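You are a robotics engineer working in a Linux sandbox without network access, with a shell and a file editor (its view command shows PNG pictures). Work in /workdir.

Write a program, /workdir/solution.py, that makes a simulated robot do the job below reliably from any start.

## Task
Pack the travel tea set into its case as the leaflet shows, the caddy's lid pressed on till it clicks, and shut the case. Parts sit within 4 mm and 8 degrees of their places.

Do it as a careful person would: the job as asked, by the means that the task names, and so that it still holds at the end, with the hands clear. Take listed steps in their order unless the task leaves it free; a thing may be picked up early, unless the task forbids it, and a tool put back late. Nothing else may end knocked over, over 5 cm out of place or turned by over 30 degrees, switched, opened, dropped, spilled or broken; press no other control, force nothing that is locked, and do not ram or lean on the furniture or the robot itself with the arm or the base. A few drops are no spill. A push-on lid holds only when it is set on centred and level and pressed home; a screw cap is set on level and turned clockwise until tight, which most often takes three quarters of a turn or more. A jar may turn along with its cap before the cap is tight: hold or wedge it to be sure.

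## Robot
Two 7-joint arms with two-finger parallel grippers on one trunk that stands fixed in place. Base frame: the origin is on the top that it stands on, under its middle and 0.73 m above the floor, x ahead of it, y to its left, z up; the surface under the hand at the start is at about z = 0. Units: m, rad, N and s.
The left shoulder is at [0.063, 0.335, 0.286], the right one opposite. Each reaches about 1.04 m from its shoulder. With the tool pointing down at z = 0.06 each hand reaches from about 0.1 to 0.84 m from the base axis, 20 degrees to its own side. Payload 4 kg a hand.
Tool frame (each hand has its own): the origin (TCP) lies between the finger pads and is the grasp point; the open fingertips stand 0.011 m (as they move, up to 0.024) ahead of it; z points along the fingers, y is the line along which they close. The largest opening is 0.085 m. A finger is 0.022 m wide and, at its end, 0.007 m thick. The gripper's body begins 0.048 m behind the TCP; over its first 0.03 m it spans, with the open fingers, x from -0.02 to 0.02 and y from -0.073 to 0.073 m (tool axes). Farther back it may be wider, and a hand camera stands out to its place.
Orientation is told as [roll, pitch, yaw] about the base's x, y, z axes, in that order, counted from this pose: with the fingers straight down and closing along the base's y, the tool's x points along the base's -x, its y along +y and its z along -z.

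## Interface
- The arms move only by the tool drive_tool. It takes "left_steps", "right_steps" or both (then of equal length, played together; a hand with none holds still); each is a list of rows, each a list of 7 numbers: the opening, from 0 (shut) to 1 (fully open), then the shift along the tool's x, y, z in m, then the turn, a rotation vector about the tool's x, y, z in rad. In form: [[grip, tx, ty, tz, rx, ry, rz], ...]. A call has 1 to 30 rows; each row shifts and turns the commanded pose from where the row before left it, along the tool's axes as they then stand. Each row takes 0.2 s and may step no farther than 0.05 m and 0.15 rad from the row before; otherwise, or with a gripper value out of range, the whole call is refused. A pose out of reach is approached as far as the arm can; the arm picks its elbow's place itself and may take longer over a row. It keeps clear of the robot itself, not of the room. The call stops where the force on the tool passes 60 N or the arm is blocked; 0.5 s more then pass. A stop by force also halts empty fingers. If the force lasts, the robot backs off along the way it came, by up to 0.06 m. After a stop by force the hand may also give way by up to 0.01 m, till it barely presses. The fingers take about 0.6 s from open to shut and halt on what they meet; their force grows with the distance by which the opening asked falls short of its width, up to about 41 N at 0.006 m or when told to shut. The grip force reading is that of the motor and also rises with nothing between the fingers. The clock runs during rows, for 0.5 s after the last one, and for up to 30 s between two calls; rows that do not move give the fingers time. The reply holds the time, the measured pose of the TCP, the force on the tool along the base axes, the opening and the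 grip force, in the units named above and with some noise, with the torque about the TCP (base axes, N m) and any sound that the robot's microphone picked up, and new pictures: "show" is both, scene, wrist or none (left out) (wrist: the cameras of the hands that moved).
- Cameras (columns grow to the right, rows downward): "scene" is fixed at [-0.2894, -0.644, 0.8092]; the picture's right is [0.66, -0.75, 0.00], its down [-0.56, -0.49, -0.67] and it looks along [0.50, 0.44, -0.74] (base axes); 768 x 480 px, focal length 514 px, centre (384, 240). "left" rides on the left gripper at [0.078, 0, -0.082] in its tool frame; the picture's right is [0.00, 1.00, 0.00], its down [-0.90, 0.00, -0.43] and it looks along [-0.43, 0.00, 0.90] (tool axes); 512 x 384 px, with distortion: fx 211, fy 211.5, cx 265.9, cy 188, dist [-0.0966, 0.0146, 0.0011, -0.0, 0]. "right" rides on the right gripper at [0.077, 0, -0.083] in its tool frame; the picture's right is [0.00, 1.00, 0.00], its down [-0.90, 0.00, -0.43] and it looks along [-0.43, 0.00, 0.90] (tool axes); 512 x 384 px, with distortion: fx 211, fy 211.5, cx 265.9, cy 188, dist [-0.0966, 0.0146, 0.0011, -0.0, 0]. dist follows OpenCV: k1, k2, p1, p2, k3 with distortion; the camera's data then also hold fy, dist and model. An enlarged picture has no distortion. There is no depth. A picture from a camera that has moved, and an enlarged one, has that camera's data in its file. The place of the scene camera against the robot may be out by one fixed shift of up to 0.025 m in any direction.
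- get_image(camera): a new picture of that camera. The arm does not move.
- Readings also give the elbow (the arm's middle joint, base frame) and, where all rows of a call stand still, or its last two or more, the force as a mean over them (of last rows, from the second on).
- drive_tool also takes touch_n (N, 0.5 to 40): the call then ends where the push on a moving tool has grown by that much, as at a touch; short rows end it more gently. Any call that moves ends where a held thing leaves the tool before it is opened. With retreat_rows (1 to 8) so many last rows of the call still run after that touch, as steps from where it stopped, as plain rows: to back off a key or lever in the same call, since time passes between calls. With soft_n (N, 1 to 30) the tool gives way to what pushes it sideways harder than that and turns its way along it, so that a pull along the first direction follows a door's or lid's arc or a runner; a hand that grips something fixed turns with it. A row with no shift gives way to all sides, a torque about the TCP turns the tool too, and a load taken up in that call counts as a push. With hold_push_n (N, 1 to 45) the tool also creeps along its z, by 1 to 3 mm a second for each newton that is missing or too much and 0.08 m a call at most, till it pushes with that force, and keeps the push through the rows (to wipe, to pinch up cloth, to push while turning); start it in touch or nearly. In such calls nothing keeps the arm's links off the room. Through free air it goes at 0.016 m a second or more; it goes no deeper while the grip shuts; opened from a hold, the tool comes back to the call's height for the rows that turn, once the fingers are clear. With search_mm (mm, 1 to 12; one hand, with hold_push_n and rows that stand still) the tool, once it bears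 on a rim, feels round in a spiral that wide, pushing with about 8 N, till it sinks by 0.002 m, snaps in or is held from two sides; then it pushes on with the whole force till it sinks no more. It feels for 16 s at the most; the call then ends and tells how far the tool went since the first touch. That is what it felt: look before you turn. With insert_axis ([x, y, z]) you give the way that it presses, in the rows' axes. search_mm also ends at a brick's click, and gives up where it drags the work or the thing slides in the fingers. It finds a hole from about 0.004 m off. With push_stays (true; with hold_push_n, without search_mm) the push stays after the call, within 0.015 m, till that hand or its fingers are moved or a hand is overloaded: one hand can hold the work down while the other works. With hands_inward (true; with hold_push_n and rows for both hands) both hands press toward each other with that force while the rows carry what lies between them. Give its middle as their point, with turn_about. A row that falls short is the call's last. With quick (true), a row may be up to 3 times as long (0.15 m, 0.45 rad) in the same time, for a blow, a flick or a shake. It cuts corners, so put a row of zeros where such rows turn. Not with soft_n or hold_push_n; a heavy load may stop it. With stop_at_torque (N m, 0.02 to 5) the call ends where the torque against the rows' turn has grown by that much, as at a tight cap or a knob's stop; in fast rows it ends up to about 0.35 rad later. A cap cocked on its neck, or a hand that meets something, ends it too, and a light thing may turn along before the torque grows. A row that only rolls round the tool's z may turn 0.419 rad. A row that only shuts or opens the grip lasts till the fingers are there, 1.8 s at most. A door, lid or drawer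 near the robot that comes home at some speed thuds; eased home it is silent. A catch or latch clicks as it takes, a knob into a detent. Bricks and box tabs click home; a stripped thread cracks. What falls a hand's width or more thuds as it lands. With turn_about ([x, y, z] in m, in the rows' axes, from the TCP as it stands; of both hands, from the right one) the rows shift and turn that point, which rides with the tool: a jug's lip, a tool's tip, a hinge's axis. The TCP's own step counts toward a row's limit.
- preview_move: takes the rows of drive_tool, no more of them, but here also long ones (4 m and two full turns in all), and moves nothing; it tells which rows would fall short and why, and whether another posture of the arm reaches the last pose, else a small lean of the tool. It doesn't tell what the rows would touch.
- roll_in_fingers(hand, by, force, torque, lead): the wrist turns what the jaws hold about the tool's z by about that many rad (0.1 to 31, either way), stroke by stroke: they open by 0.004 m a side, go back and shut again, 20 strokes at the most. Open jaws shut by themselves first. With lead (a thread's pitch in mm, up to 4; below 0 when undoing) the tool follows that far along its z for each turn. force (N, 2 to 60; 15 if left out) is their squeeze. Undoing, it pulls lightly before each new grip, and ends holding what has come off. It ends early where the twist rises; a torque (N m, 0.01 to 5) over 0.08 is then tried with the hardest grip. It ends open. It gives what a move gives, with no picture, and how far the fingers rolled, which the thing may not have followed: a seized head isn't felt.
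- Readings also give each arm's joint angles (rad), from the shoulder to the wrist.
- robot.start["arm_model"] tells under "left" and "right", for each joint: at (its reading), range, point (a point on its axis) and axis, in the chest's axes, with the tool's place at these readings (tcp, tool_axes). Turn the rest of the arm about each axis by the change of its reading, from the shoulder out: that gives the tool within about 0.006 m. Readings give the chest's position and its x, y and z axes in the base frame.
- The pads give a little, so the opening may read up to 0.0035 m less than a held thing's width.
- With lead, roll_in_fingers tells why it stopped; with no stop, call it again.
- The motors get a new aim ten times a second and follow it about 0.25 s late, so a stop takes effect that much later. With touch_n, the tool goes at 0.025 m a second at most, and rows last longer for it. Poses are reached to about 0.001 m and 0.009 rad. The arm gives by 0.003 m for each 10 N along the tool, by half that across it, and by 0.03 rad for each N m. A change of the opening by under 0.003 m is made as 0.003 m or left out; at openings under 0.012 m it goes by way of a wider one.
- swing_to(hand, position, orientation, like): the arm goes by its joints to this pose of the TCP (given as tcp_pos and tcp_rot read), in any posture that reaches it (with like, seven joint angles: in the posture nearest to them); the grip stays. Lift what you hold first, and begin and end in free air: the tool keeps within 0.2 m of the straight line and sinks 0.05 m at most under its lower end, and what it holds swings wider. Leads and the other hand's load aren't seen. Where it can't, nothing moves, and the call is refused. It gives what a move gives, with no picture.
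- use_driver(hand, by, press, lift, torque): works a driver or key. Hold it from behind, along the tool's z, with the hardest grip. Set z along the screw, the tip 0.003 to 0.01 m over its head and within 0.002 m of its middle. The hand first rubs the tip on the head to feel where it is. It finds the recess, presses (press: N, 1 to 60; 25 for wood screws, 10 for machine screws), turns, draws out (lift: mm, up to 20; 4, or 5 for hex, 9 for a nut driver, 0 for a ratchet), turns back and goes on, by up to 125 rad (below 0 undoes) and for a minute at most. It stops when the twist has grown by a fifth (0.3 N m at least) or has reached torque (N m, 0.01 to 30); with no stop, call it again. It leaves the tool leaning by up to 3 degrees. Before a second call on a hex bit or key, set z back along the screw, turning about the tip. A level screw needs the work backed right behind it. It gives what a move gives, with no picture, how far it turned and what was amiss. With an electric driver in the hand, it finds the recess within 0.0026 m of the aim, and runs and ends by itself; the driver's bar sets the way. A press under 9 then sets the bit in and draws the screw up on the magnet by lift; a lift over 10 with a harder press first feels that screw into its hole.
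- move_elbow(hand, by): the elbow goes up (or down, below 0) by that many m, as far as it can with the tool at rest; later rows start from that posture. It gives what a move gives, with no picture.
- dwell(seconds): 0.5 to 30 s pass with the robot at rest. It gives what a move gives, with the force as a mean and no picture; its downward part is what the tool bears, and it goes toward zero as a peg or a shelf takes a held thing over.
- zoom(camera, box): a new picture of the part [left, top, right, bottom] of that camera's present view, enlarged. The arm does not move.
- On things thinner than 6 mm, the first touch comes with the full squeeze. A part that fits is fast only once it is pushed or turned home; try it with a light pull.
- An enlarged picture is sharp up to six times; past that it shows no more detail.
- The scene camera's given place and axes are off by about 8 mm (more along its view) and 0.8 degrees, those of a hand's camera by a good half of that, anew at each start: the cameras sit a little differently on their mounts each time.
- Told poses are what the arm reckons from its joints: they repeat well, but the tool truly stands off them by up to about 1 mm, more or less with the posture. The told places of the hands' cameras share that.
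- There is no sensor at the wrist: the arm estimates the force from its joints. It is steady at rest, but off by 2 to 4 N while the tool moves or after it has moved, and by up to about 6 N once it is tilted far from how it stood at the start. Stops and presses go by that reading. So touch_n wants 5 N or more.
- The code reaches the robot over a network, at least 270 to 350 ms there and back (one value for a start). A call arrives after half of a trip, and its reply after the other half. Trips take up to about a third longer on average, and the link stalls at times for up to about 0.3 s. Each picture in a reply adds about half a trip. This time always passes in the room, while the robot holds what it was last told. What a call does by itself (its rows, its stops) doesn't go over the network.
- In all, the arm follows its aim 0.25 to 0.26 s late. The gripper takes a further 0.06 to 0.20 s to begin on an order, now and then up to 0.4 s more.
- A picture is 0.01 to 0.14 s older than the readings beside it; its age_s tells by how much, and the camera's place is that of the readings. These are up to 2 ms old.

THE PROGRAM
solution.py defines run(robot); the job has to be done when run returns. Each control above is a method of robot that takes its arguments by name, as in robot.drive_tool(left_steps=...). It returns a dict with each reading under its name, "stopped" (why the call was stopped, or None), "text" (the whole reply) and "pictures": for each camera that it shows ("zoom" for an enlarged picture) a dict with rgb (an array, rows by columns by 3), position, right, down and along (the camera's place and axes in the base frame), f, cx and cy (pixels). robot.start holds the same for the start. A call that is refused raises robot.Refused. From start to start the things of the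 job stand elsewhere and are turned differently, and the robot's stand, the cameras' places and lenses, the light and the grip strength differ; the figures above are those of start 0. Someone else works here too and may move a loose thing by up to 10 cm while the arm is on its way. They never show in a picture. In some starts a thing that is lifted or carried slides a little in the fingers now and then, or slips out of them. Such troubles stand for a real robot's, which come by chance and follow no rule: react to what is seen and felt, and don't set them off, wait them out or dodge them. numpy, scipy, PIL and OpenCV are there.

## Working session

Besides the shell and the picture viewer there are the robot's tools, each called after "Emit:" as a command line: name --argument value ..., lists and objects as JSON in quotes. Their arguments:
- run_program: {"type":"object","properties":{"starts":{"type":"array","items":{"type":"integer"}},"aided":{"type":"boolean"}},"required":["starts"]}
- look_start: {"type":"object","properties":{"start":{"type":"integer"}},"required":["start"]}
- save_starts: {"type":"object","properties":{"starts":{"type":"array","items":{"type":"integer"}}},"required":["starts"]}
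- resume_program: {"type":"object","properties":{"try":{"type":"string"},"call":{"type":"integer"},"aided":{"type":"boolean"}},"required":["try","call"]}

Start 0 reads:
time_s: 0.0
left_tcp_pos: [0.5423, -0.0322, 0.2888]
left_tcp_rot: [0.0, 0.0, 0.0]
left_wrist_force: [0.0, 0.0, 0.0]
left_moment: [0.0, 0.0, 0.0]
left_opening: 0.0853
left_finger_force: 0.2
left_joint angles: [0.569, 0.768, -0.199, 0.787, 0.138, 1.597, 2.431]
left_elbow: [0.308, 0.1781, 0.5899]
right_tcp_pos: [0.4298, -0.618, 0.2462]
right_tcp_rot: [-0.002, 0.0, 0.0]
right_wrist_force: [0.0, 0.0, 0.0]
right_moment: [0.0, 0.0, 0.0]
right_opening: 0.0853
right_finger_force: 0.1
right_joint angles: [-0.478, 0.431, 0.278, 1.518, -0.122, 1.208, -2.367]
right_elbow: [0.2151, -0.417, 0.667]
chest position: [-0.0001, -0.0, 0.2858]
chest axes: [[1.0, 0.0, 0.0], [0.0, 1.0, 0.0], [0.0, 0.0, 1.0]]
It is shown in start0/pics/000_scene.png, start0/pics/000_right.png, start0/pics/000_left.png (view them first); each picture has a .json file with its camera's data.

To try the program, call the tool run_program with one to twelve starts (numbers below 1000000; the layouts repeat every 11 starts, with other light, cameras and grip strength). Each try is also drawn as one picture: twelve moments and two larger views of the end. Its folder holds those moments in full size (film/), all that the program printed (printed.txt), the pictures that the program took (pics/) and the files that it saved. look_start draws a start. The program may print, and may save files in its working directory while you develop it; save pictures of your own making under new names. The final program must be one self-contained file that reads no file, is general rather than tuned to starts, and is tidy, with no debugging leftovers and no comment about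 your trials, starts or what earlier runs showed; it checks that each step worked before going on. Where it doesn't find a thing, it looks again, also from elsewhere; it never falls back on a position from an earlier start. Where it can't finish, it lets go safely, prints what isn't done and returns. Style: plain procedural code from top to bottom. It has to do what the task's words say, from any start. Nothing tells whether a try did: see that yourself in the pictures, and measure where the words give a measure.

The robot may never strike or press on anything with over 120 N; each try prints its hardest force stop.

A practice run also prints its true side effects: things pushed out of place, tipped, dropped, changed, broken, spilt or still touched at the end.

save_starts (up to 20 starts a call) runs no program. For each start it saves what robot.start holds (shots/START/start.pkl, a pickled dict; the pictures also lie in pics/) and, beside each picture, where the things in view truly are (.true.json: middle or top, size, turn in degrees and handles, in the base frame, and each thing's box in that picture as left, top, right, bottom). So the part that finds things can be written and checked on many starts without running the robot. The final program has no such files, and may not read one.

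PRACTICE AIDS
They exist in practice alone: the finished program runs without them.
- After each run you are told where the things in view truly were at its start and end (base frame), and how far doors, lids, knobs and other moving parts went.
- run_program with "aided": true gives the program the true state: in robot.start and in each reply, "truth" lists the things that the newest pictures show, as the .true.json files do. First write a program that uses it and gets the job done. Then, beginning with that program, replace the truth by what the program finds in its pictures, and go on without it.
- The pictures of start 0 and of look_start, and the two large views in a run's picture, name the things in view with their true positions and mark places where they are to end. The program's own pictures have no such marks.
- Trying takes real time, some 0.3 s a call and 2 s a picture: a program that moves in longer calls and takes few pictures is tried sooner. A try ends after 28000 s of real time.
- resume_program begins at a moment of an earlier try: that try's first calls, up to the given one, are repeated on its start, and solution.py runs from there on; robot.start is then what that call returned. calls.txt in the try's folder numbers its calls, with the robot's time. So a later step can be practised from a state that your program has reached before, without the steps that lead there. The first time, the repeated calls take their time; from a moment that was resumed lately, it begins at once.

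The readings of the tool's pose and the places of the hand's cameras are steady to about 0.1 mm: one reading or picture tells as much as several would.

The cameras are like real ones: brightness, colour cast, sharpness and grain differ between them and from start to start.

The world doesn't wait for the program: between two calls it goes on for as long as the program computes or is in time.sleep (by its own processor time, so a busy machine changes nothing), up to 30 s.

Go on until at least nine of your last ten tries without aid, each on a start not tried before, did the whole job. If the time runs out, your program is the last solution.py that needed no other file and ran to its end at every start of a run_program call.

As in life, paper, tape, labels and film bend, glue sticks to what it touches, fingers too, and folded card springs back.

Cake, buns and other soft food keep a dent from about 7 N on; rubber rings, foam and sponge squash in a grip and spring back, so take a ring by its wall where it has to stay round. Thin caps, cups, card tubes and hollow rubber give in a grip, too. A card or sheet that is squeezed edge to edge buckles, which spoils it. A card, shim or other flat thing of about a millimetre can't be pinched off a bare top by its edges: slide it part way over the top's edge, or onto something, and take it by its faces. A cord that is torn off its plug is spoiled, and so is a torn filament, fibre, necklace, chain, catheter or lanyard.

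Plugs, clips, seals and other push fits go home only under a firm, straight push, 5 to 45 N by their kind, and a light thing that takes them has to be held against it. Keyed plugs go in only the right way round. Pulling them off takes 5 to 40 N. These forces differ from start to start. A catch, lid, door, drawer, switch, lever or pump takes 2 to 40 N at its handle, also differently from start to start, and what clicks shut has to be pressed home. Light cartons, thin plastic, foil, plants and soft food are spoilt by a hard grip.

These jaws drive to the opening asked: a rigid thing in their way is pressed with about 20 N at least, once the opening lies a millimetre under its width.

```bash
cd /workdir; ls -laR . | head -50; cat start0/pics/*.json | head -150; nproc; free -g; python3 -V
```

```text
.:
total 16
drwxr-xr-x  4 agent agent 4096 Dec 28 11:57 .
drwxr-xr-x 22 root  root  4096 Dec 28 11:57 ..
drwxr-xr-x  2 agent agent 4096 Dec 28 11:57 pics
drwxr-xr-x  3 agent agent 4096 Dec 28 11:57 start0

./pics:
total 8
drwxr-xr-x 2 agent agent 4096 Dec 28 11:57 .
drwxr-xr-x 4 agent agent 4096 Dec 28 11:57 ..

./start0:
total 12
drwxr-xr-x 3 agent agent 4096 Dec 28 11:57 .
drwxr-xr-x 4 agent agent 4096 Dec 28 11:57 ..
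drwxr-xr-x 2 agent agent 4096 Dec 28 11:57 pics

./start0/pics:
total 1136
drwxr-xr-x 2 agent agent   4096 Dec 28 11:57 .
drwxr-xr-x 3 agent agent   4096 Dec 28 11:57 ..
-rw-r--r-- 1 agent agent    268 Jan  1  1970 000_left.json
-rw-r--r-- 1 agent agent 267705 Jan  1  1970 000_left.png
-rw-r--r-- 1 agent agent    273 Jan  1  1970 000_right.json
-rw-r--r-- 1 agent agent 271069 Jan  1  1970 000_right.png
-rw-r--r-- 1 agent agent    197 Jan  1  1970 000_scene.json
-rw-r--r-- 1 agent agent 597928 Jan  1  1970 000_scene.png
{"position": [0.464, -0.0321, 0.3711], "right": [0.0005, 1.0, 0.0002], "down": [0.9022, -0.0005, 0.4314], "along": [0.4314, 0.0, -0.9022], "f": 211.0, "cx": 265.9, "cy": 188.0, "fy": 211.5, "dist": [-0.0966, 0.0146, 0.0011, -0.0, 0], "model": "radial", "age_s": 0.044}{"position": [0.3528, -0.6172, 0.3293], "right": [-0.0001, 1.0, -0.0011], "down": [0.9018, 0.0005, 0.4321], "along": [0.4321, -0.001, -0.9018], "f": 211.0, "cx": 265.9, "cy": 188.0, "fy": 211.5, "dist": [-0.0966, 0.0146, 0.0011, -0.0, 0], "model": "radial", "age_s": 0.039}{"position": [-0.2894, -0.644, 0.8092], "right": [0.6632, -0.7485, 0.0], "down": [-0.5556, -0.4923, -0.67], "along": [0.5015, 0.4443, -0.7424], "f": 514.2, "cx": 384.0, "cy": 240.0, "age_s": 0.029}2
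               total        used        free      shared  buff/cache   available
Mem:               3           0           3           0           0           3
Swap:              0           0           0
Python 3.13.15
```

View /workdir/start0/pics/000_scene.png

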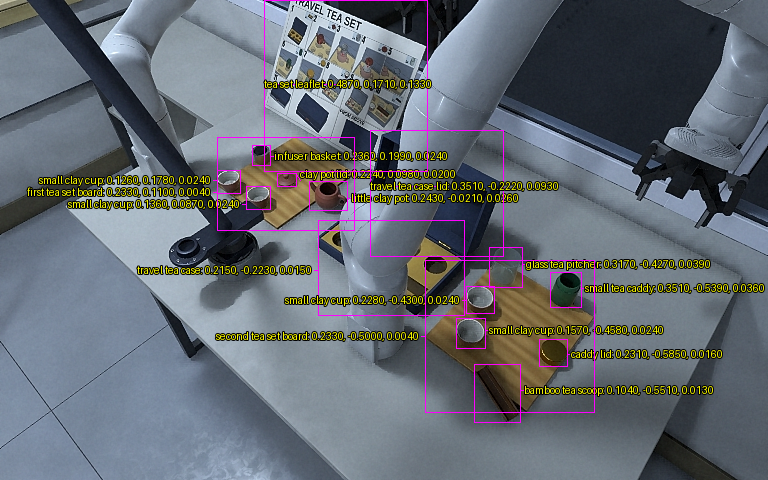

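View /workdir/start0/pics/000_left.png

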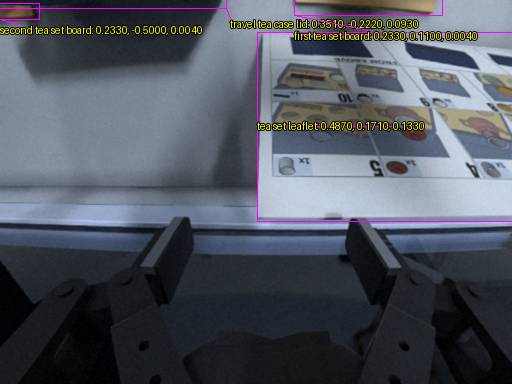

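View /workdir/start0/pics/000_right.png

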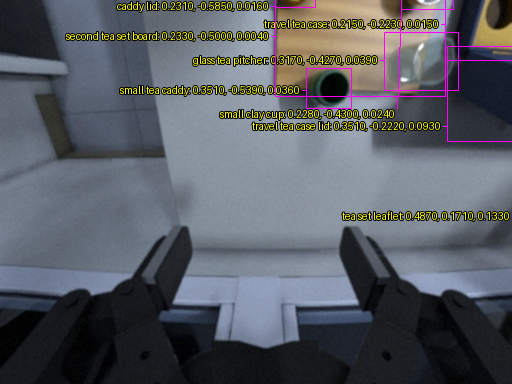

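Emit:
save_starts --starts '[0,1,2,3,4,5,6,7,8,9,10]'

```text
shots/0: start.pkl, pics/000_scene.true.json, pics/000_right.true.json, pics/000_left.true.json
shots/1: start.pkl, pics/000_scene.true.json, pics/000_right.true.json, pics/000_left.true.json
shots/2: start.pkl, pics/000_scene.true.json, pics/000_right.true.json, pics/000_left.true.json
shots/3: start.pkl, pics/000_scene.true.json, pics/000_right.true.json, pics/000_left.true.json
shots/4: start.pkl, pics/000_scene.true.json, pics/000_right.true.json, pics/000_left.true.json
shots/5: start.pkl, pics/000_scene.true.json, pics/000_right.true.json, pics/000_left.true.json
shots/6: start.pkl, pics/000_scene.true.json, pics/000_right.true.json, pics/000_left.true.json
shots/7: start.pkl, pics/000_scene.true.json, pics/000_right.true.json, pics/000_left.true.json
shots/8: start.pkl, pics/000_scene.true.json, pics/000_right.true.json, pics/000_left.true.json
shots/9: start.pkl, pics/000_scene.true.json, pics/000_right.true.json, pics/000_left.true.json
shots/10: start.pkl, pics/000_scene.true.json, pics/000_right.true.json, pics/000_left.true.json
```

```bash
cd /workdir; ls -R shots | head -40; cat shots/0/pics/*scene*.true.json; python3 -c "
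import pickle
d=pickle.load(open('shots/0/start.pkl','rb'))
for k,v in d.items():
    if k!='pictures': print(k,v)
"; pip list 2>/dev/null
```

```text
shots:
0
1
10
2
3
4
5
6
7
8
9

shots/0:
pics
start.pkl

shots/0/pics:
000_left.json
000_left.png
000_left.true.json
000_right.json
000_right.png
000_right.true.json
000_scene.json
000_scene.png
000_scene.true.json

shots/1:
pics
start.pkl

shots/1/pics:
000_left.json
000_left.png
000_left.true.json
000_right.json
000_right.png
000_right.true.json
000_scene.json
{"time_s": 0.0, "things": [{"name": "travel tea case", "centre": [0.215, -0.223, 0.015], "size": [0.26, 0.154, 0.03], "yaw": -89.0, "tilt": 0, "foot_top_z": [0.0, 0.03], "box": [318, 220, 464, 315]}, {"name": "little clay pot", "centre": [0.243, -0.021, 0.026], "size": [0.094, 0.058, 0.047], "yaw": -72.0, "tilt": 9, "foot_top_z": [-0.006, 0.058], "box": [309, 181, 347, 210]}, {"name": "infuser basket", "centre": [0.236, 0.199, 0.024], "size": [0.042, 0.042, 0.032], "yaw": 61.0, "tilt": 0, "foot_top_z": [0.008, 0.04], "box": [252, 145, 270, 165]}, {"name": "clay pot lid", "centre": [0.224, 0.098, 0.02], "size": [0.043, 0.043, 0.024], "yaw": 51.0, "tilt": 0, "foot_top_z": [0.008, 0.033], "box": [277, 173, 296, 186]}, {"name": "glass tea pitcher", "centre": [0.317, -0.427, 0.039], "size": [0.05, 0.05, 0.062], "yaw": -33.0, "tilt": 0, "foot_top_z": [0.008, 0.07], "box": [489, 247, 522, 287]}, {"name": "small tea caddy", "centre": [0.351, -0.539, 0.036], "size": [0.044, 0.044, 0.056], "yaw": 72.0, "tilt": 0, "foot_top_z": [0.008, 0.064], "box": [550, 272, 581, 307]}, {"name": "small clay cup", "centre": [0.126, 0.178, 0.024], "size": [0.05, 0.05, 0.032], "yaw": 92.0, "tilt": 0, "foot_top_z": [0.008, 0.04], "box": [217, 170, 240, 193]}, {"name": "small clay cup", "centre":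 [0.136, 0.087, 0.024], "size": [0.05, 0.05, 0.032], "yaw": 168.0, "tilt": 0, "foot_top_z": [0.008, 0.04], "box": [246, 186, 270, 209]}, {"name": "small clay cup", "centre": [0.157, -0.458, 0.024], "size": [0.05, 0.05, 0.032], "yaw": -19.0, "tilt": 0, "foot_top_z": [0.008, 0.04], "box": [456, 318, 485, 348]}, {"name": "small clay cup", "centre": [0.228, -0.43, 0.024], "size": [0.05, 0.05, 0.032], "yaw": -90.0, "tilt": 0, "foot_top_z": [0.008, 0.04], "box": [466, 286, 494, 313]}, {"name": "bamboo tea scoop", "centre": [0.104, -0.551, 0.013], "size": [0.092, 0.026, 0.015], "yaw": 69.0, "tilt": 15, "foot_top_z": [-0.001, 0.028], "box": [474, 364, 520, 422]}, {"name": "caddy lid", "centre": [0.231, -0.585, 0.016], "size": [0.045, 0.045, 0.016], "yaw": -130.0, "tilt": 0, "foot_top_z": [0.008, 0.024], "box": [539, 339, 567, 366]}, {"name": "tea set leaflet", "centre": [0.487, 0.171, 0.133], "size": [0.42, 0.193, 0.265], "yaw": -90.0, "tilt": 0, "foot_top_z": [0.0, 0.265], "box": [264, 0, 427, 171]}, {"name": "travel tea case lid", "centre": [0.351, -0.222, 0.093], "handles": [[0.351, -0.222, 0.183]], "moves": "turns", "axis": [-0.01, 1.0, 0.0], "pivot": [0.293, -0.222, 0.03], "now": 108.0, "shut_open": [0.0, 108.0], "box": [370, 130, 503, 256]}, {"name": "second tea set board", "centre": [0.233, -0.5, 0.004], "size": [0.21, 0.24, 0.008], "yaw": -90.0, "tilt": 0, "foot_top_z": [0.0, 0.008], "box": [425, 260, 594, 412]}, {"name": "first tea set board", "centre": [0.233, 0.11, 0.004], "size": [0.21, 0.24, 0.008], "yaw": -90.0, "tilt": 0, "foot_top_z": [0.0, 0.008], "box": [217, 137, 354, 230]}]}stopped None
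text time_s: 0.0
left_tcp_pos: [0.5423, -0.0322, 0.2888]
left_tcp_rot: [0.0, 0.0, 0.0]
left_wrist_force: [0.0, 0.0, 0.0]
left_moment: [0.0, 0.0, 0.0]
left_opening: 0.0853
left_finger_force: 0.2
left_joint angles: [0.569, 0.768, -0.199, 0.787, 0.138, 1.597, 2.431]
left_elbow: [0.308, 0.1781, 0.5899]
right_tcp_pos: [0.4298, -0.618, 0.2462]
right_tcp_rot: [-0.002, 0.0, 0.0]
right_wrist_force: [0.0, 0.0, 0.0]
right_moment: [0.0, 0.0, 0.0]
right_opening: 0.0853
right_finger_force: 0.1
right_joint angles: [-0.478, 0.431, 0.278, 1.518, -0.122, 1.208, -2.367]
right_elbow: [0.2151, -0.417, 0.667]
chest position: [-0.0001, -0.0, 0.2858]
chest axes: [[1.0, 0.0, 0.0], [0.0, 1.0, 0.0], [0.0, 0.0, 1.0]]
time_s 0.0
left_tcp_pos [0.5423, -0.0322, 0.2888]
left_tcp_rot [0.0, 0.0, 0.0]
left_wrist_force [0.0, 0.0, 0.0]
left_moment [0.0, 0.0, 0.0]
left_opening 0.0853
left_finger_force 0.2
left_joint angles [0.569, 0.768, -0.199, 0.787, 0.138, 1.597, 2.431]
left_elbow [0.308, 0.1781, 0.5899]
right_tcp_pos [0.4298, -0.618, 0.2462]
right_tcp_rot [-0.002, 0.0, 0.0]
right_wrist_force [0.0, 0.0, 0.0]
right_moment [0.0, 0.0, 0.0]
right_opening 0.0853
right_finger_force 0.1
right_joint angles [-0.478, 0.431, 0.278, 1.518, -0.122, 1.208, -2.367]
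right_elbow [0.2151, -0.417, 0.667]
chest position [-0.0001, -0.0, 0.2858]
chest axes [[1.0, 0.0, 0.0], [0.0, 1.0, 0.0], [0.0, 0.0, 1.0]]
arm_model {'left': {'at': [0.56915, 0.76742, -0.19967, 0.78749, 0.13806, 1.59645, 2.43177], 'range': [[-3.05433, 3.05433], [-2.19911, 2.19911], [-3.05433, 3.05433], [0.03491, 2.53073], [-3.05433, 3.05433], [-2.04204, 2.04204], [-3.05433, 3.05433]], 'point': [[0.06, 0.33, -0.1283], [0.0629, 0.3345, 0.0], [0.1894, 0.2612, 0.1514], [0.3083, 0.1777, 0.3037], [0.4622, 0.0371, 0.3099], [0.5423, -0.0321, 0.3127], [0.5422, -0.0322, 0.1452]], 'axis': [[0.0, 0.0, -1.0], [0.5389, 0.8424, 0.0], [0.5849, -0.3741, 0.7197], [0.6484, 0.7488, -0.1377], [0.758, -0.6517, 0.0256], [0.6519, 0.7583, 0.0], [0.0, -0.0001, -1.0]], 'slides': [False, False, False, False, False, False, False], 'tcp': [0.5422, -0.0322, 0.0032], 'tool_axes': [[-1.0, 0.0003, 0.0], [0.0003, 1.0, -0.0001], [0.0, -0.0001, -1.0]]}, 'right': {'at': [-0.47805, 0.43092, 0.27786, 1.51791, -0.122, 1.20829, -2.36667], 'range': [[-3.05433, 3.05433], [-2.19911, 2.19911], [-3.05433, 3.05433], [0.03491, 2.53073], [-3.05433, 3.05433], [-2.04204, 2.04204], [-3.05433, 3.05433]], 'point': [[0.06, -0.33, -0.1283], [0.0575, -0.3348, 0.0], [0.1326, -0.3809, 0.1912], [0.2149, -0.4166, 0.3816], [0.3584, -0.5483, 0.3073], [0.4294, -0.6176, 0.2699], [0.4296, -0.6177, 0.1024]], 'axis': [[0.0, 0.0, 1.0], [0.46, 0.8879, 0.0], [-0.3709, 0.1922, -0.9086], [0.6636, 0.7392, -0.1146], [-0.6683, 0.6547, 0.3531], [0.6996, 0.7145, -0.0007], [-0.0007, 0.0016, 1.0]], 'slides': [False, False, False, False, False, False, False], 'tcp': [0.4297, -0.6179, -0.0396], 'tool_axes': [[-1.0, -0.0002, -0.0007], [-0.0002, 1.0, -0.0016], [0.0007, -0.0016, -1.0]]}}
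```

```bash
cd /workdir; python3 -c "
import json,glob,pickle
for s in range(11):
    print('== start',s)
    d=pickle.load(open(f'shots/{s}/start.pkl','rb'))
    print(d['left_tcp_pos'],d['left_tcp_rot'],d['right_tcp_pos'],d['right_tcp_rot'],d['chest position'],d['pictures']['scene']['position'], d['left_joint angles'], d['right_joint angles'])
    seen={}
    for f in ['scene','left','right']:
        for t in json.load(open(f'shots/{s}/pics/000_{f}.true.json'))['things']:
            seen[(t['name'],tuple(t['centre']))]=t
    for t in sorted(seen.values(),key=lambda t:t['name']):
        print('  ',t['name'],t['centre'],t.get('size'),t.get('yaw'),t.get('tilt'),t.get('pivot',''),t.get('now',''))
"
python3 -c "
from PIL import Image
ims=[Image.open(f'/workdir/shots/{s}/pics/000_scene.png') for s in range(11)]
for k in range(2):
    W=Image.new('RGB',(768*2,480*3))
    for i,im in enumerate(ims[k*6:k*6+6]): W.paste(im,((i%2)*768,(i//2)*480))
    W.save(f'/workdir/pics/m{k}.png')
"; python3 -c "
import numpy,scipy,cv2,PIL;print(numpy.__version__,scipy.__version__,cv2.__version__,PIL.__version__)"
```

```text
== start 0
[0.5423, -0.0322, 0.2888] [0.0, 0.0, 0.0] [0.4298, -0.618, 0.2462] [-0.002, 0.0, 0.0] [-0.0001, -0.0, 0.2858] [-0.2894 -0.644   0.8092] [0.569, 0.768, -0.199, 0.787, 0.138, 1.597, 2.431] [-0.478, 0.431, 0.278, 1.518, -0.122, 1.208, -2.367]
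   bamboo tea scoop [0.104, -0.551, 0.013] [0.092, 0.026, 0.015] 69.0 15  
   caddy lid [0.231, -0.585, 0.016] [0.045, 0.045, 0.016] -130.0 0  
   clay pot lid [0.224, 0.098, 0.02] [0.043, 0.043, 0.024] 51.0 0  
   first tea set board [0.233, 0.11, 0.004] [0.21, 0.24, 0.008] -90.0 0  
   glass tea pitcher [0.317, -0.427, 0.039] [0.05, 0.05, 0.062] -33.0 0  
   infuser basket [0.236, 0.199, 0.024] [0.042, 0.042, 0.032] 61.0 0  
   little clay pot [0.243, -0.021, 0.026] [0.094, 0.058, 0.047] -72.0 9  
   second tea set board [0.233, -0.5, 0.004] [0.21, 0.24, 0.008] -90.0 0  
   small clay cup [0.126, 0.178, 0.024] [0.05, 0.05, 0.032] 92.0 0  
   small clay cup [0.136, 0.087, 0.024] [0.05, 0.05, 0.032] 168.0 0  
   small clay cup [0.157, -0.458, 0.024] [0.05, 0.05, 0.032] -19.0 0  
   small clay cup [0.228, -0.43, 0.024] [0.05, 0.05, 0.032] -90.0 0  
   small tea caddy [0.351, -0.539, 0.036] [0.044, 0.044, 0.056] 72.0 0  
   tea set leaflet [0.487, 0.171, 0.133] [0.42, 0.193, 0.265] -90.0 0  
   travel tea case [0.215, -0.223, 0.015] [0.26, 0.154, 0.03] -89.0 0  
   travel tea case lid [0.351, -0.222, 0.093] None None None [0.293, -0.222, 0.03] 108.0
== start 1
[0.3604, 0.1081, 0.352] [0.0, 0.002, 0.002] [0.4336, -0.1519, 0.2732] [0.0, -0.002, 0.004] [0.0001, -0.0001, 0.2857] [-0.2171 -0.4943  0.8635] [0.314, 0.169, -0.382, 1.541, 0.061, 1.445, 2.442] [-0.051, 0.361, -0.682, 1.616, 0.237, 1.248, 2.468]
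   bamboo tea scoop [0.231, -0.442, 0.016] [0.092, 0.026, 0.015] -9.0 0  
   caddy lid [0.364, -0.419, 0.016] [0.045, 0.045, 0.016] -89.0 0  
   clay pot lid [0.285, 0.128, 0.012] [0.043, 0.043, 0.024] -72.0 0  
   first tea set board [0.283, 0.26, 0.004] [0.21, 0.24, 0.008] -90.0 0  
   glass tea pitcher [0.363, -0.29, 0.039] [0.05, 0.05, 0.062] -90.0 0  
   infuser basket [0.388, 0.349, 0.024] [0.042, 0.042, 0.032] 136.0 0  
   little clay pot [0.378, 0.175, 0.032] [0.094, 0.058, 0.047] -54.0 0  
   second tea set board [0.283, -0.35, 0.004] [0.21, 0.24, 0.008] -90.0 0  
   small clay cup [0.219, 0.354, 0.024] [0.05, 0.05, 0.032] -155.0 0  
   small clay cup [0.177, 0.114, 0.016] [0.05, 0.05, 0.032] -15.0 0  
   small tea caddy [0.181, -0.351, 0.036] [0.044, 0.044, 0.056] 154.0 0  
   tea set leaflet [0.557, 0.262, 0.133] [0.42, 0.193, 0.265] -87.0 0  
   travel tea case [0.236, -0.112, 0.015] [0.26, 0.154, 0.03] 177.0 0  
   travel tea case lid [0.23, -0.248, 0.093] None None None [0.232, -0.189, 0.03] 108.0
== start 2
[0.4387, 0.1384, 0.2891] [0.0, 0.0, 0.002] [0.4761, -0.2623, 0.3305] [0.0, 0.0, 0.0] [0.0001, 0.0002, 0.2857] [-0.2611 -1.0502  1.4718] [-0.072, 0.398, -0.778, 1.543, 0.284, 1.318, 2.402] [-0.609, 0.564, -1.316, 1.442, 0.545, 1.545, 2.464]
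   bamboo tea scoop [0.201, -0.425, 0.013] [0.092, 0.026, 0.015] -110.0 14  
   caddy lid [0.327, -0.492, 0.016] [0.045, 0.045, 0.016] 51.0 0  
   clay pot lid [0.276, 0.191, 0.02] [0.043, 0.043, 0.024] -59.0 0  
   first tea set board [0.337, 0.211, 0.004] [0.21, 0.24, 0.008] -88.0 0  
   glass tea pitcher [0.413, -0.34, 0.039] [0.05, 0.05, 0.062] -90.0 0  
   infuser basket [0.407, 0.301, 0.024] [0.042, 0.042, 0.032] -147.0 0  
   little clay pot [0.381, 0.195, 0.032] [0.094, 0.058, 0.047] -18.0 0  
   second tea set board [0.333, -0.4, 0.004] [0.21, 0.24, 0.008] -90.0 0  
   small clay cup [0.291, 0.305, 0.024] [0.05, 0.05, 0.032] -124.0 0  
   small clay cup [0.233, 0.087, 0.02] [0.05, 0.05, 0.032] -19.0 18  
   small clay cup [0.245, -0.33, 0.024] [0.05, 0.05, 0.032] -90.0 0  
   small clay cup [0.334, -0.306, 0.024] [0.05, 0.05, 0.032] 15.0 0  
   small tea caddy [0.4, -0.418, 0.036] [0.044, 0.044, 0.056] 175.0 0  
   tea set leaflet [0.613, 0.278, 0.133] [0.42, 0.193, 0.265] -87.0 0  
   travel tea case [0.309, -0.123, 0.015] [0.26, 0.154, 0.03] -163.0 0  
   travel tea case lid [0.349, -0.253, 0.093] None None None [0.332, -0.197, 0.03] 108.0
== start 3
[0.5355, -0.0913, 0.2494] [0.0, 0.0, 0.0] [0.4258, -0.4604, 0.345] [-0.002, -0.001, 0.0] [0.0002, 0.0, 0.2858] [-0.0044  0.0326  1.0214] [0.747, 0.866, 0.073, 0.702, -0.056, 1.576, 2.442] [0.384, 0.234, 0.939, 1.555, -0.19, 1.447, -2.576]
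   bamboo tea scoop [0.287, -0.614, 0.014] [0.092, 0.026, 0.015] 96.0 8  
   caddy lid [0.155, -0.578, 0.014] [0.045, 0.045, 0.016] 126.0 16  
   clay pot lid [0.281, -0.037, 0.012] [0.043, 0.043, 0.024] 166.0 0  
   first tea set board [0.283, 0.11, 0.004] [0.21, 0.24, 0.008] -90.0 0  
   glass tea pitcher [0.195, -0.41, 0.039] [0.05, 0.05, 0.062] 88.0 0  
   infuser basket [0.363, 0.227, 0.02] [0.042, 0.042, 0.032] -169.0 22  
   little clay pot [0.169, 0.093, 0.032] [0.094, 0.058, 0.047] -175.0 0  
   second tea set board [0.283, -0.5, 0.004] [0.21, 0.24, 0.008] -90.0 0  
   small clay cup [0.257, 0.213, 0.024] [0.05, 0.05, 0.032] 152.0 0  
   small clay cup [0.375, -0.037, 0.016] [0.05, 0.05, 0.032] -157.0 0  
   small clay cup [0.195, -0.489, 0.024] [0.05, 0.05, 0.032] 138.0 0  
   small clay cup [0.28, -0.469, 0.024] [0.05, 0.05, 0.032] -56.0 0  
   small tea caddy [0.394, -0.531, 0.036] [0.044, 0.044, 0.056] -101.0 0  
   tea set leaflet [0.551, 0.041, 0.133] [0.42, 0.193, 0.265] -87.0 0  
   travel tea case [0.263, -0.236, 0.015] [0.26, 0.154, 0.03] -88.0 0  
   travel tea case lid [0.398, -0.232, 0.093] None None None [0.34, -0.233, 0.03] 108.0
== start 4
[0.3755, -0.0142, 0.2783] [0.002, 0.002, 0.0] [0.3995, -0.4182, 0.3297] [0.0, 0.0, 0.002] [0.0, -0.0, 0.2859] [-0.6046  1.0442  1.0735] [0.782, 0.405, -0.066, 1.44, 0.026, 1.299, 2.292] [0.918, 0.38, 1.628, 1.707, -0.382, 1.466, -2.382]
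   bamboo tea scoop [0.214, -0.596, 0.016] [0.092, 0.026, 0.015] -71.0 0  
   caddy lid [0.289, -0.574, 0.016] [0.045, 0.045, 0.016] 92.0 0  
   clay pot lid [0.248, 0.014, 0.02] [0.043, 0.043, 0.024] -148.0 0  
   first tea set board [0.352, 0.114, 0.004] [0.21, 0.24, 0.008] -88.0 0  
   glass tea pitcher [0.428, -0.417, 0.039] [0.05, 0.05, 0.062] 162.0 0  
   infuser basket [0.46, 0.217, 0.024] [0.042, 0.042, 0.032] -3.0 0  
   little clay pot [0.423, 0.125, 0.032] [0.094, 0.058, 0.047] -104.0 0  
   second tea set board [0.333, -0.5, 0.004] [0.21, 0.24, 0.008] -90.0 0  
   small clay cup [0.246, 0.142, 0.024] [0.05, 0.05, 0.032] 144.0 0  
   small clay cup [0.341, -0.036, 0.016] [0.05, 0.05, 0.032] -83.0 0  
   small clay cup [0.245, -0.43, 0.024] [0.05, 0.05, 0.032] -90.0 0  
   small clay cup [0.314, -0.449, 0.024] [0.05, 0.05, 0.032] 176.0 0  
   small tea caddy [0.397, -0.619, 0.033] [0.044, 0.044, 0.056] 103.0 19  
   tea set leaflet [0.605, 0.176, 0.133] [0.42, 0.193, 0.265] -87.0 0  
   travel tea case [0.291, -0.235, 0.015] [0.26, 0.154, 0.03] -87.0 0  
   travel tea case lid [0.426, -0.228, 0.093] None None None [0.368, -0.231, 0.03] 108.0
== start 5
[0.3757, -0.0193, 0.2493] [0.0, 0.0, 0.0] [0.4414, -0.4789, 0.3236] [0.0, 0.0, 0.0] [0.0001, 0.0001, 0.2857] [-0.4074  0.6971  1.487 ] [0.564, 0.469, -0.417, 1.482, 0.195, 1.232, 2.136] [0.295, 0.305, 0.915, 1.548, -0.244, 1.407, -2.505]
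   bamboo tea scoop [0.213, -0.518, 0.016] [0.092, 0.026, 0.015] 15.0 0  
   caddy lid [0.286, -0.604, 0.016] [0.045, 0.045, 0.016] 34.0 0  
   clay pot lid [0.316, -0.037, 0.012] [0.043, 0.043, 0.024] -36.0 0  
   first tea set board [0.233, 0.11, 0.004] [0.21, 0.24, 0.008] -90.0 0  
   glass tea pitcher [0.313, -0.44, 0.039] [0.05, 0.05, 0.062] -90.0 0  
   infuser basket [0.332, 0.197, 0.024] [0.042, 0.042, 0.032] 136.0 0  
   little clay pot [0.214, 0.024, 0.032] [0.094, 0.058, 0.047] -71.0 0  
   second tea set board [0.233, -0.5, 0.004] [0.21, 0.24, 0.008] -90.0 0  
   small clay cup [0.158, 0.157, 0.024] [0.05, 0.05, 0.032] 93.0 0  
   small clay cup [0.111, -0.017, 0.016] [0.05, 0.05, 0.032] 124.0 0  
   small clay cup [0.228, -0.43, 0.024] [0.05, 0.05, 0.032] -90.0 0  
   small tea caddy [0.365, -0.53, 0.033] [0.044, 0.044, 0.056] 167.0 21  
   tea set leaflet [0.491, 0.097, 0.133] [0.42, 0.193, 0.265] -92.0 0  
   travel tea case [0.253, -0.17, 0.015] [0.26, 0.154, 0.03] -179.0 0  
   travel tea case lid [0.256, -0.305, 0.093] None None None [0.255, -0.247, 0.03] 108.0
== start 6
[0.5418, 0.0406, 0.3307] [0.0, 0.0, 0.0] [0.46, -0.426, 0.2729] [0.002, 0.0, 0.0] [0.0001, 0.0001, 0.2859] [-0.0836 -0.0222  0.7746] [0.41, 0.649, -0.3, 0.888, 0.18, 1.623, 2.499] [0.478, 0.382, 1.011, 1.665, -0.339, 1.283, -2.545]
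   bamboo tea scoop [0.174, -0.46, 0.016] [0.092, 0.026, 0.015] -163.0 0  
   caddy lid [0.278, -0.536, 0.016] [0.045, 0.045, 0.016] 59.0 0  
   clay pot lid [0.281, 0.011, 0.012] [0.043, 0.043, 0.024] 114.0 0  
   first tea set board [0.283, 0.16, 0.004] [0.21, 0.24, 0.008] -90.0 0  
   glass tea pitcher [0.363, -0.39, 0.039] [0.05, 0.05, 0.062] -90.0 0  
   infuser basket [0.415, 0.262, 0.02] [0.042, 0.042, 0.032] 175.0 22  
   little clay pot [0.271, 0.181, 0.032] [0.094, 0.058, 0.047] 91.0 0  
   second tea set board [0.283, -0.45, 0.004] [0.21, 0.24, 0.008] -90.0 0  
   small clay cup [0.333, 0.277, 0.021] [0.05, 0.05, 0.032] -85.0 22  
   small clay cup [0.198, 0.086, 0.024] [0.05, 0.05, 0.032] 4.0 0  
   small clay cup [0.278, -0.38, 0.024] [0.05, 0.05, 0.032] -90.0 0  
   small tea caddy [0.281, -0.465, 0.036] [0.044, 0.044, 0.056] 94.0 0  
   tea set leaflet [0.545, 0.182, 0.133] [0.42, 0.193, 0.265] -90.0 0  
   travel tea case [0.277, -0.19, 0.015] [0.26, 0.154, 0.03] 172.0 0  
   travel tea case lid [0.259, -0.324, 0.093] None None None [0.267, -0.267, 0.03] 108.0
== start 7
[0.4186, 0.1898, 0.2599] [0.0, 0.0, 0.0] [0.4296, -0.1642, 0.3257] [0.0, 0.0, 0.0] [0.0, 0.0, 0.2858] [-0.6298  1.2935  1.5662] [-0.169, 0.309, -0.702, 1.731, 0.213, 1.18, 2.55] [-0.141, 0.318, -0.771, 1.513, 0.223, 1.4, 2.499]
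   bamboo tea scoop [0.271, -0.496, 0.016] [0.092, 0.026, 0.015] 88.0 0  
   caddy lid [0.34, -0.503, 0.016] [0.045, 0.045, 0.016] 66.0 0  
   clay pot lid [0.328, 0.22, 0.02] [0.043, 0.043, 0.024] -90.0 0  
   first tea set board [0.333, 0.21, 0.004] [0.21, 0.24, 0.008] -90.0 0  
   glass tea pitcher [0.418, -0.358, 0.039] [0.05, 0.05, 0.062] -23.0 0  
   infuser basket [0.449, 0.31, 0.024] [0.042, 0.042, 0.032] -171.0 0  
   little clay pot [0.409, 0.14, 0.032] [0.094, 0.058, 0.047] 90.0 0  
   second tea set board [0.333, -0.4, 0.004] [0.21, 0.24, 0.008] -90.0 0  
   small clay cup [0.372, 0.324, 0.021] [0.05, 0.05, 0.032] 28.0 29  
   small clay cup [0.235, 0.199, 0.024] [0.05, 0.05, 0.032] -164.0 0  
   small clay cup [0.245, -0.33, 0.024] [0.05, 0.05, 0.032] -90.0 0  
   small clay cup [0.33, -0.349, 0.024] [0.05, 0.05, 0.032] -100.0 0  
   small tea caddy [0.343, -0.422, 0.036] [0.044, 0.044, 0.056] 79.0 0  
   tea set leaflet [0.616, 0.193, 0.133] [0.42, 0.193, 0.265] -87.0 0  
   travel tea case [0.32, -0.122, 0.015] [0.26, 0.154, 0.03] -168.0 0  
   travel tea case lid [0.349, -0.255, 0.093] None None None [0.337, -0.198, 0.03] 108.0
== start 8
[0.5443, -0.0011, 0.32] [0.0, 0.0, 0.0] [0.46, -0.5956, 0.2986] [-0.002, 0.0, 0.0] [0.0001, -0.0001, 0.2858] [-0.0252  0.4718  0.8583] [0.541, 0.712, -0.15, 0.787, 0.099, 1.646, 2.494] [-0.253, 0.443, 0.532, 1.363, -0.222, 1.395, -2.36]
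   caddy lid [0.222, -0.624, 0.016] [0.045, 0.045, 0.016] -139.0 0  
   clay pot lid [0.148, 0.124, 0.02] [0.043, 0.043, 0.024] -16.0 0  
   glass tea pitcher [0.324, -0.519, 0.039] [0.05, 0.05, 0.062] -146.0 0  
   little clay pot [0.308, -0.028, 0.024] [0.094, 0.058, 0.047] 161.0 0  
   second tea set board [0.245, -0.569, 0.004] [0.21, 0.24, 0.008] -96.0 0  
   small clay cup [0.182, 0.004, 0.024] [0.05, 0.05, 0.032] -21.0 0  
   small clay cup [0.155, -0.472, 0.024] [0.05, 0.05, 0.032] -94.0 0  
   small clay cup [0.26, -0.5, 0.024] [0.05, 0.05, 0.032] -178.0 0  
   small tea caddy [0.318, -0.737, 0.028] [0.044, 0.044, 0.056] 84.0 0  
   tea set leaflet [0.5, 0.171, 0.133] [0.42, 0.193, 0.265] -89.0 0  
   travel tea case [0.471, -0.329, 0.015] [0.26, 0.154, 0.03] 110.0 0  
   travel tea case lid [0.343, -0.376, 0.093] None None None [0.398, -0.356, 0.03] 108.0
== start 9
[0.5383, 0.0763, 0.3353] [0.0, 0.0, 0.0] [0.4704, -0.2726, 0.26] [0.0, 0.0, 0.0] [-0.0001, 0.0002, 0.2858] [-0.2808  0.7761  1.0732] [0.281, 0.609, -0.443, 0.974, 0.248, 1.606, 2.498] [-0.52, 0.459, -0.967, 1.639, 0.394, 1.253, 2.618]
   bamboo tea scoop [0.266, -0.49, 0.016] [0.092, 0.026, 0.015] -93.0 0  
   caddy lid [0.354, -0.468, 0.016] [0.045, 0.045, 0.016] -64.0 0  
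   clay pot lid [0.217, 0.067, 0.012] [0.043, 0.043, 0.024] -53.0 0  
   first tea set board [0.337, 0.214, 0.004] [0.21, 0.24, 0.008] -89.0 0  
   glass tea pitcher [0.422, -0.341, 0.039] [0.05, 0.05, 0.062] -86.0 0  
   infuser basket [0.461, 0.329, 0.021] [0.042, 0.042, 0.032] -70.0 27  
   little clay pot [0.409, 0.235, 0.032] [0.094, 0.058, 0.047] 174.0 0  
   second tea set board [0.346, -0.407, 0.004] [0.21, 0.24, 0.008] -86.0 0  
   small clay cup [0.271, 0.328, 0.021] [0.05, 0.05, 0.032] -76.0 25  
   small clay cup [0.249, 0.225, 0.024] [0.05, 0.05, 0.032] 141.0 0  
   small clay cup [0.254, -0.343, 0.024] [0.05, 0.05, 0.032] -86.0 0  
   small clay cup [0.349, -0.357, 0.024] [0.05, 0.05, 0.032] 146.0 0  
   small tea caddy [0.433, -0.491, 0.036] [0.044, 0.044, 0.056] 169.0 0  
   tea set leaflet [0.625, 0.256, 0.133] [0.42, 0.193, 0.265] -92.0 0  
   travel tea case [0.282, -0.137, 0.015] [0.26, 0.154, 0.03] -92.0 0  
   travel tea case lid [0.418, -0.142, 0.093] None None None [0.36, -0.14, 0.03] 108.0
== start 10
[0.5402, -0.0578, 0.2912] [0.0, 0.0, 0.0] [0.4319, -0.5764, 0.328] [-0.002, 0.002, 0.002] [0.0, 0.0, 0.2858] [-0.3241  0.9322  1.3198] [0.623, 0.817, -0.173, 0.681, 0.126, 1.651, 2.41] [-0.258, 0.34, 0.478, 1.407, -0.154, 1.433, -2.407]
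   bamboo tea scoop [0.205, -0.583, 0.014] [0.092, 0.026, 0.015] 53.0 11  
   caddy lid [0.431, -0.573, 0.016] [0.045, 0.045, 0.016] 172.0 0  
   clay pot lid [0.416, 0.004, 0.02] [0.043, 0.043, 0.024] 124.0 0  
   first tea set board [0.341, 0.107, 0.004] [0.21, 0.24, 0.008] -92.0 0  
   glass tea pitcher [0.413, -0.44, 0.039] [0.05, 0.05, 0.062] -90.0 0  
   infuser basket [0.436, 0.156, 0.024] [0.042, 0.042, 0.032] -134.0 0  
   little clay pot [0.277, -0.032, 0.024] [0.094, 0.058, 0.047] 96.0 0  
   second tea set board [0.333, -0.5, 0.004] [0.21, 0.24, 0.008] -90.0 0  
   small clay cup [0.241, 0.068, 0.024] [0.05, 0.05, 0.032] 96.0 0  
   small clay cup [0.232, -0.466, 0.024] [0.05, 0.05, 0.032] 173.0 0  
   small clay cup [0.328, -0.43, 0.024] [0.05, 0.05, 0.032] -90.0 0  
   small tea caddy [0.31, -0.595, 0.036] [0.044, 0.044, 0.056] -123.0 0  
   tea set leaflet [0.61, 0.13, 0.133] [0.42, 0.193, 0.265] -90.0 0  
   travel tea case [0.282, -0.237, 0.015] [0.26, 0.154, 0.03] -82.0 0  
   travel tea case lid [0.416, -0.219, 0.093] None None None [0.359, -0.227, 0.03] 108.0
2.3.5 1.16.1 4.12.0 12.3.0
```

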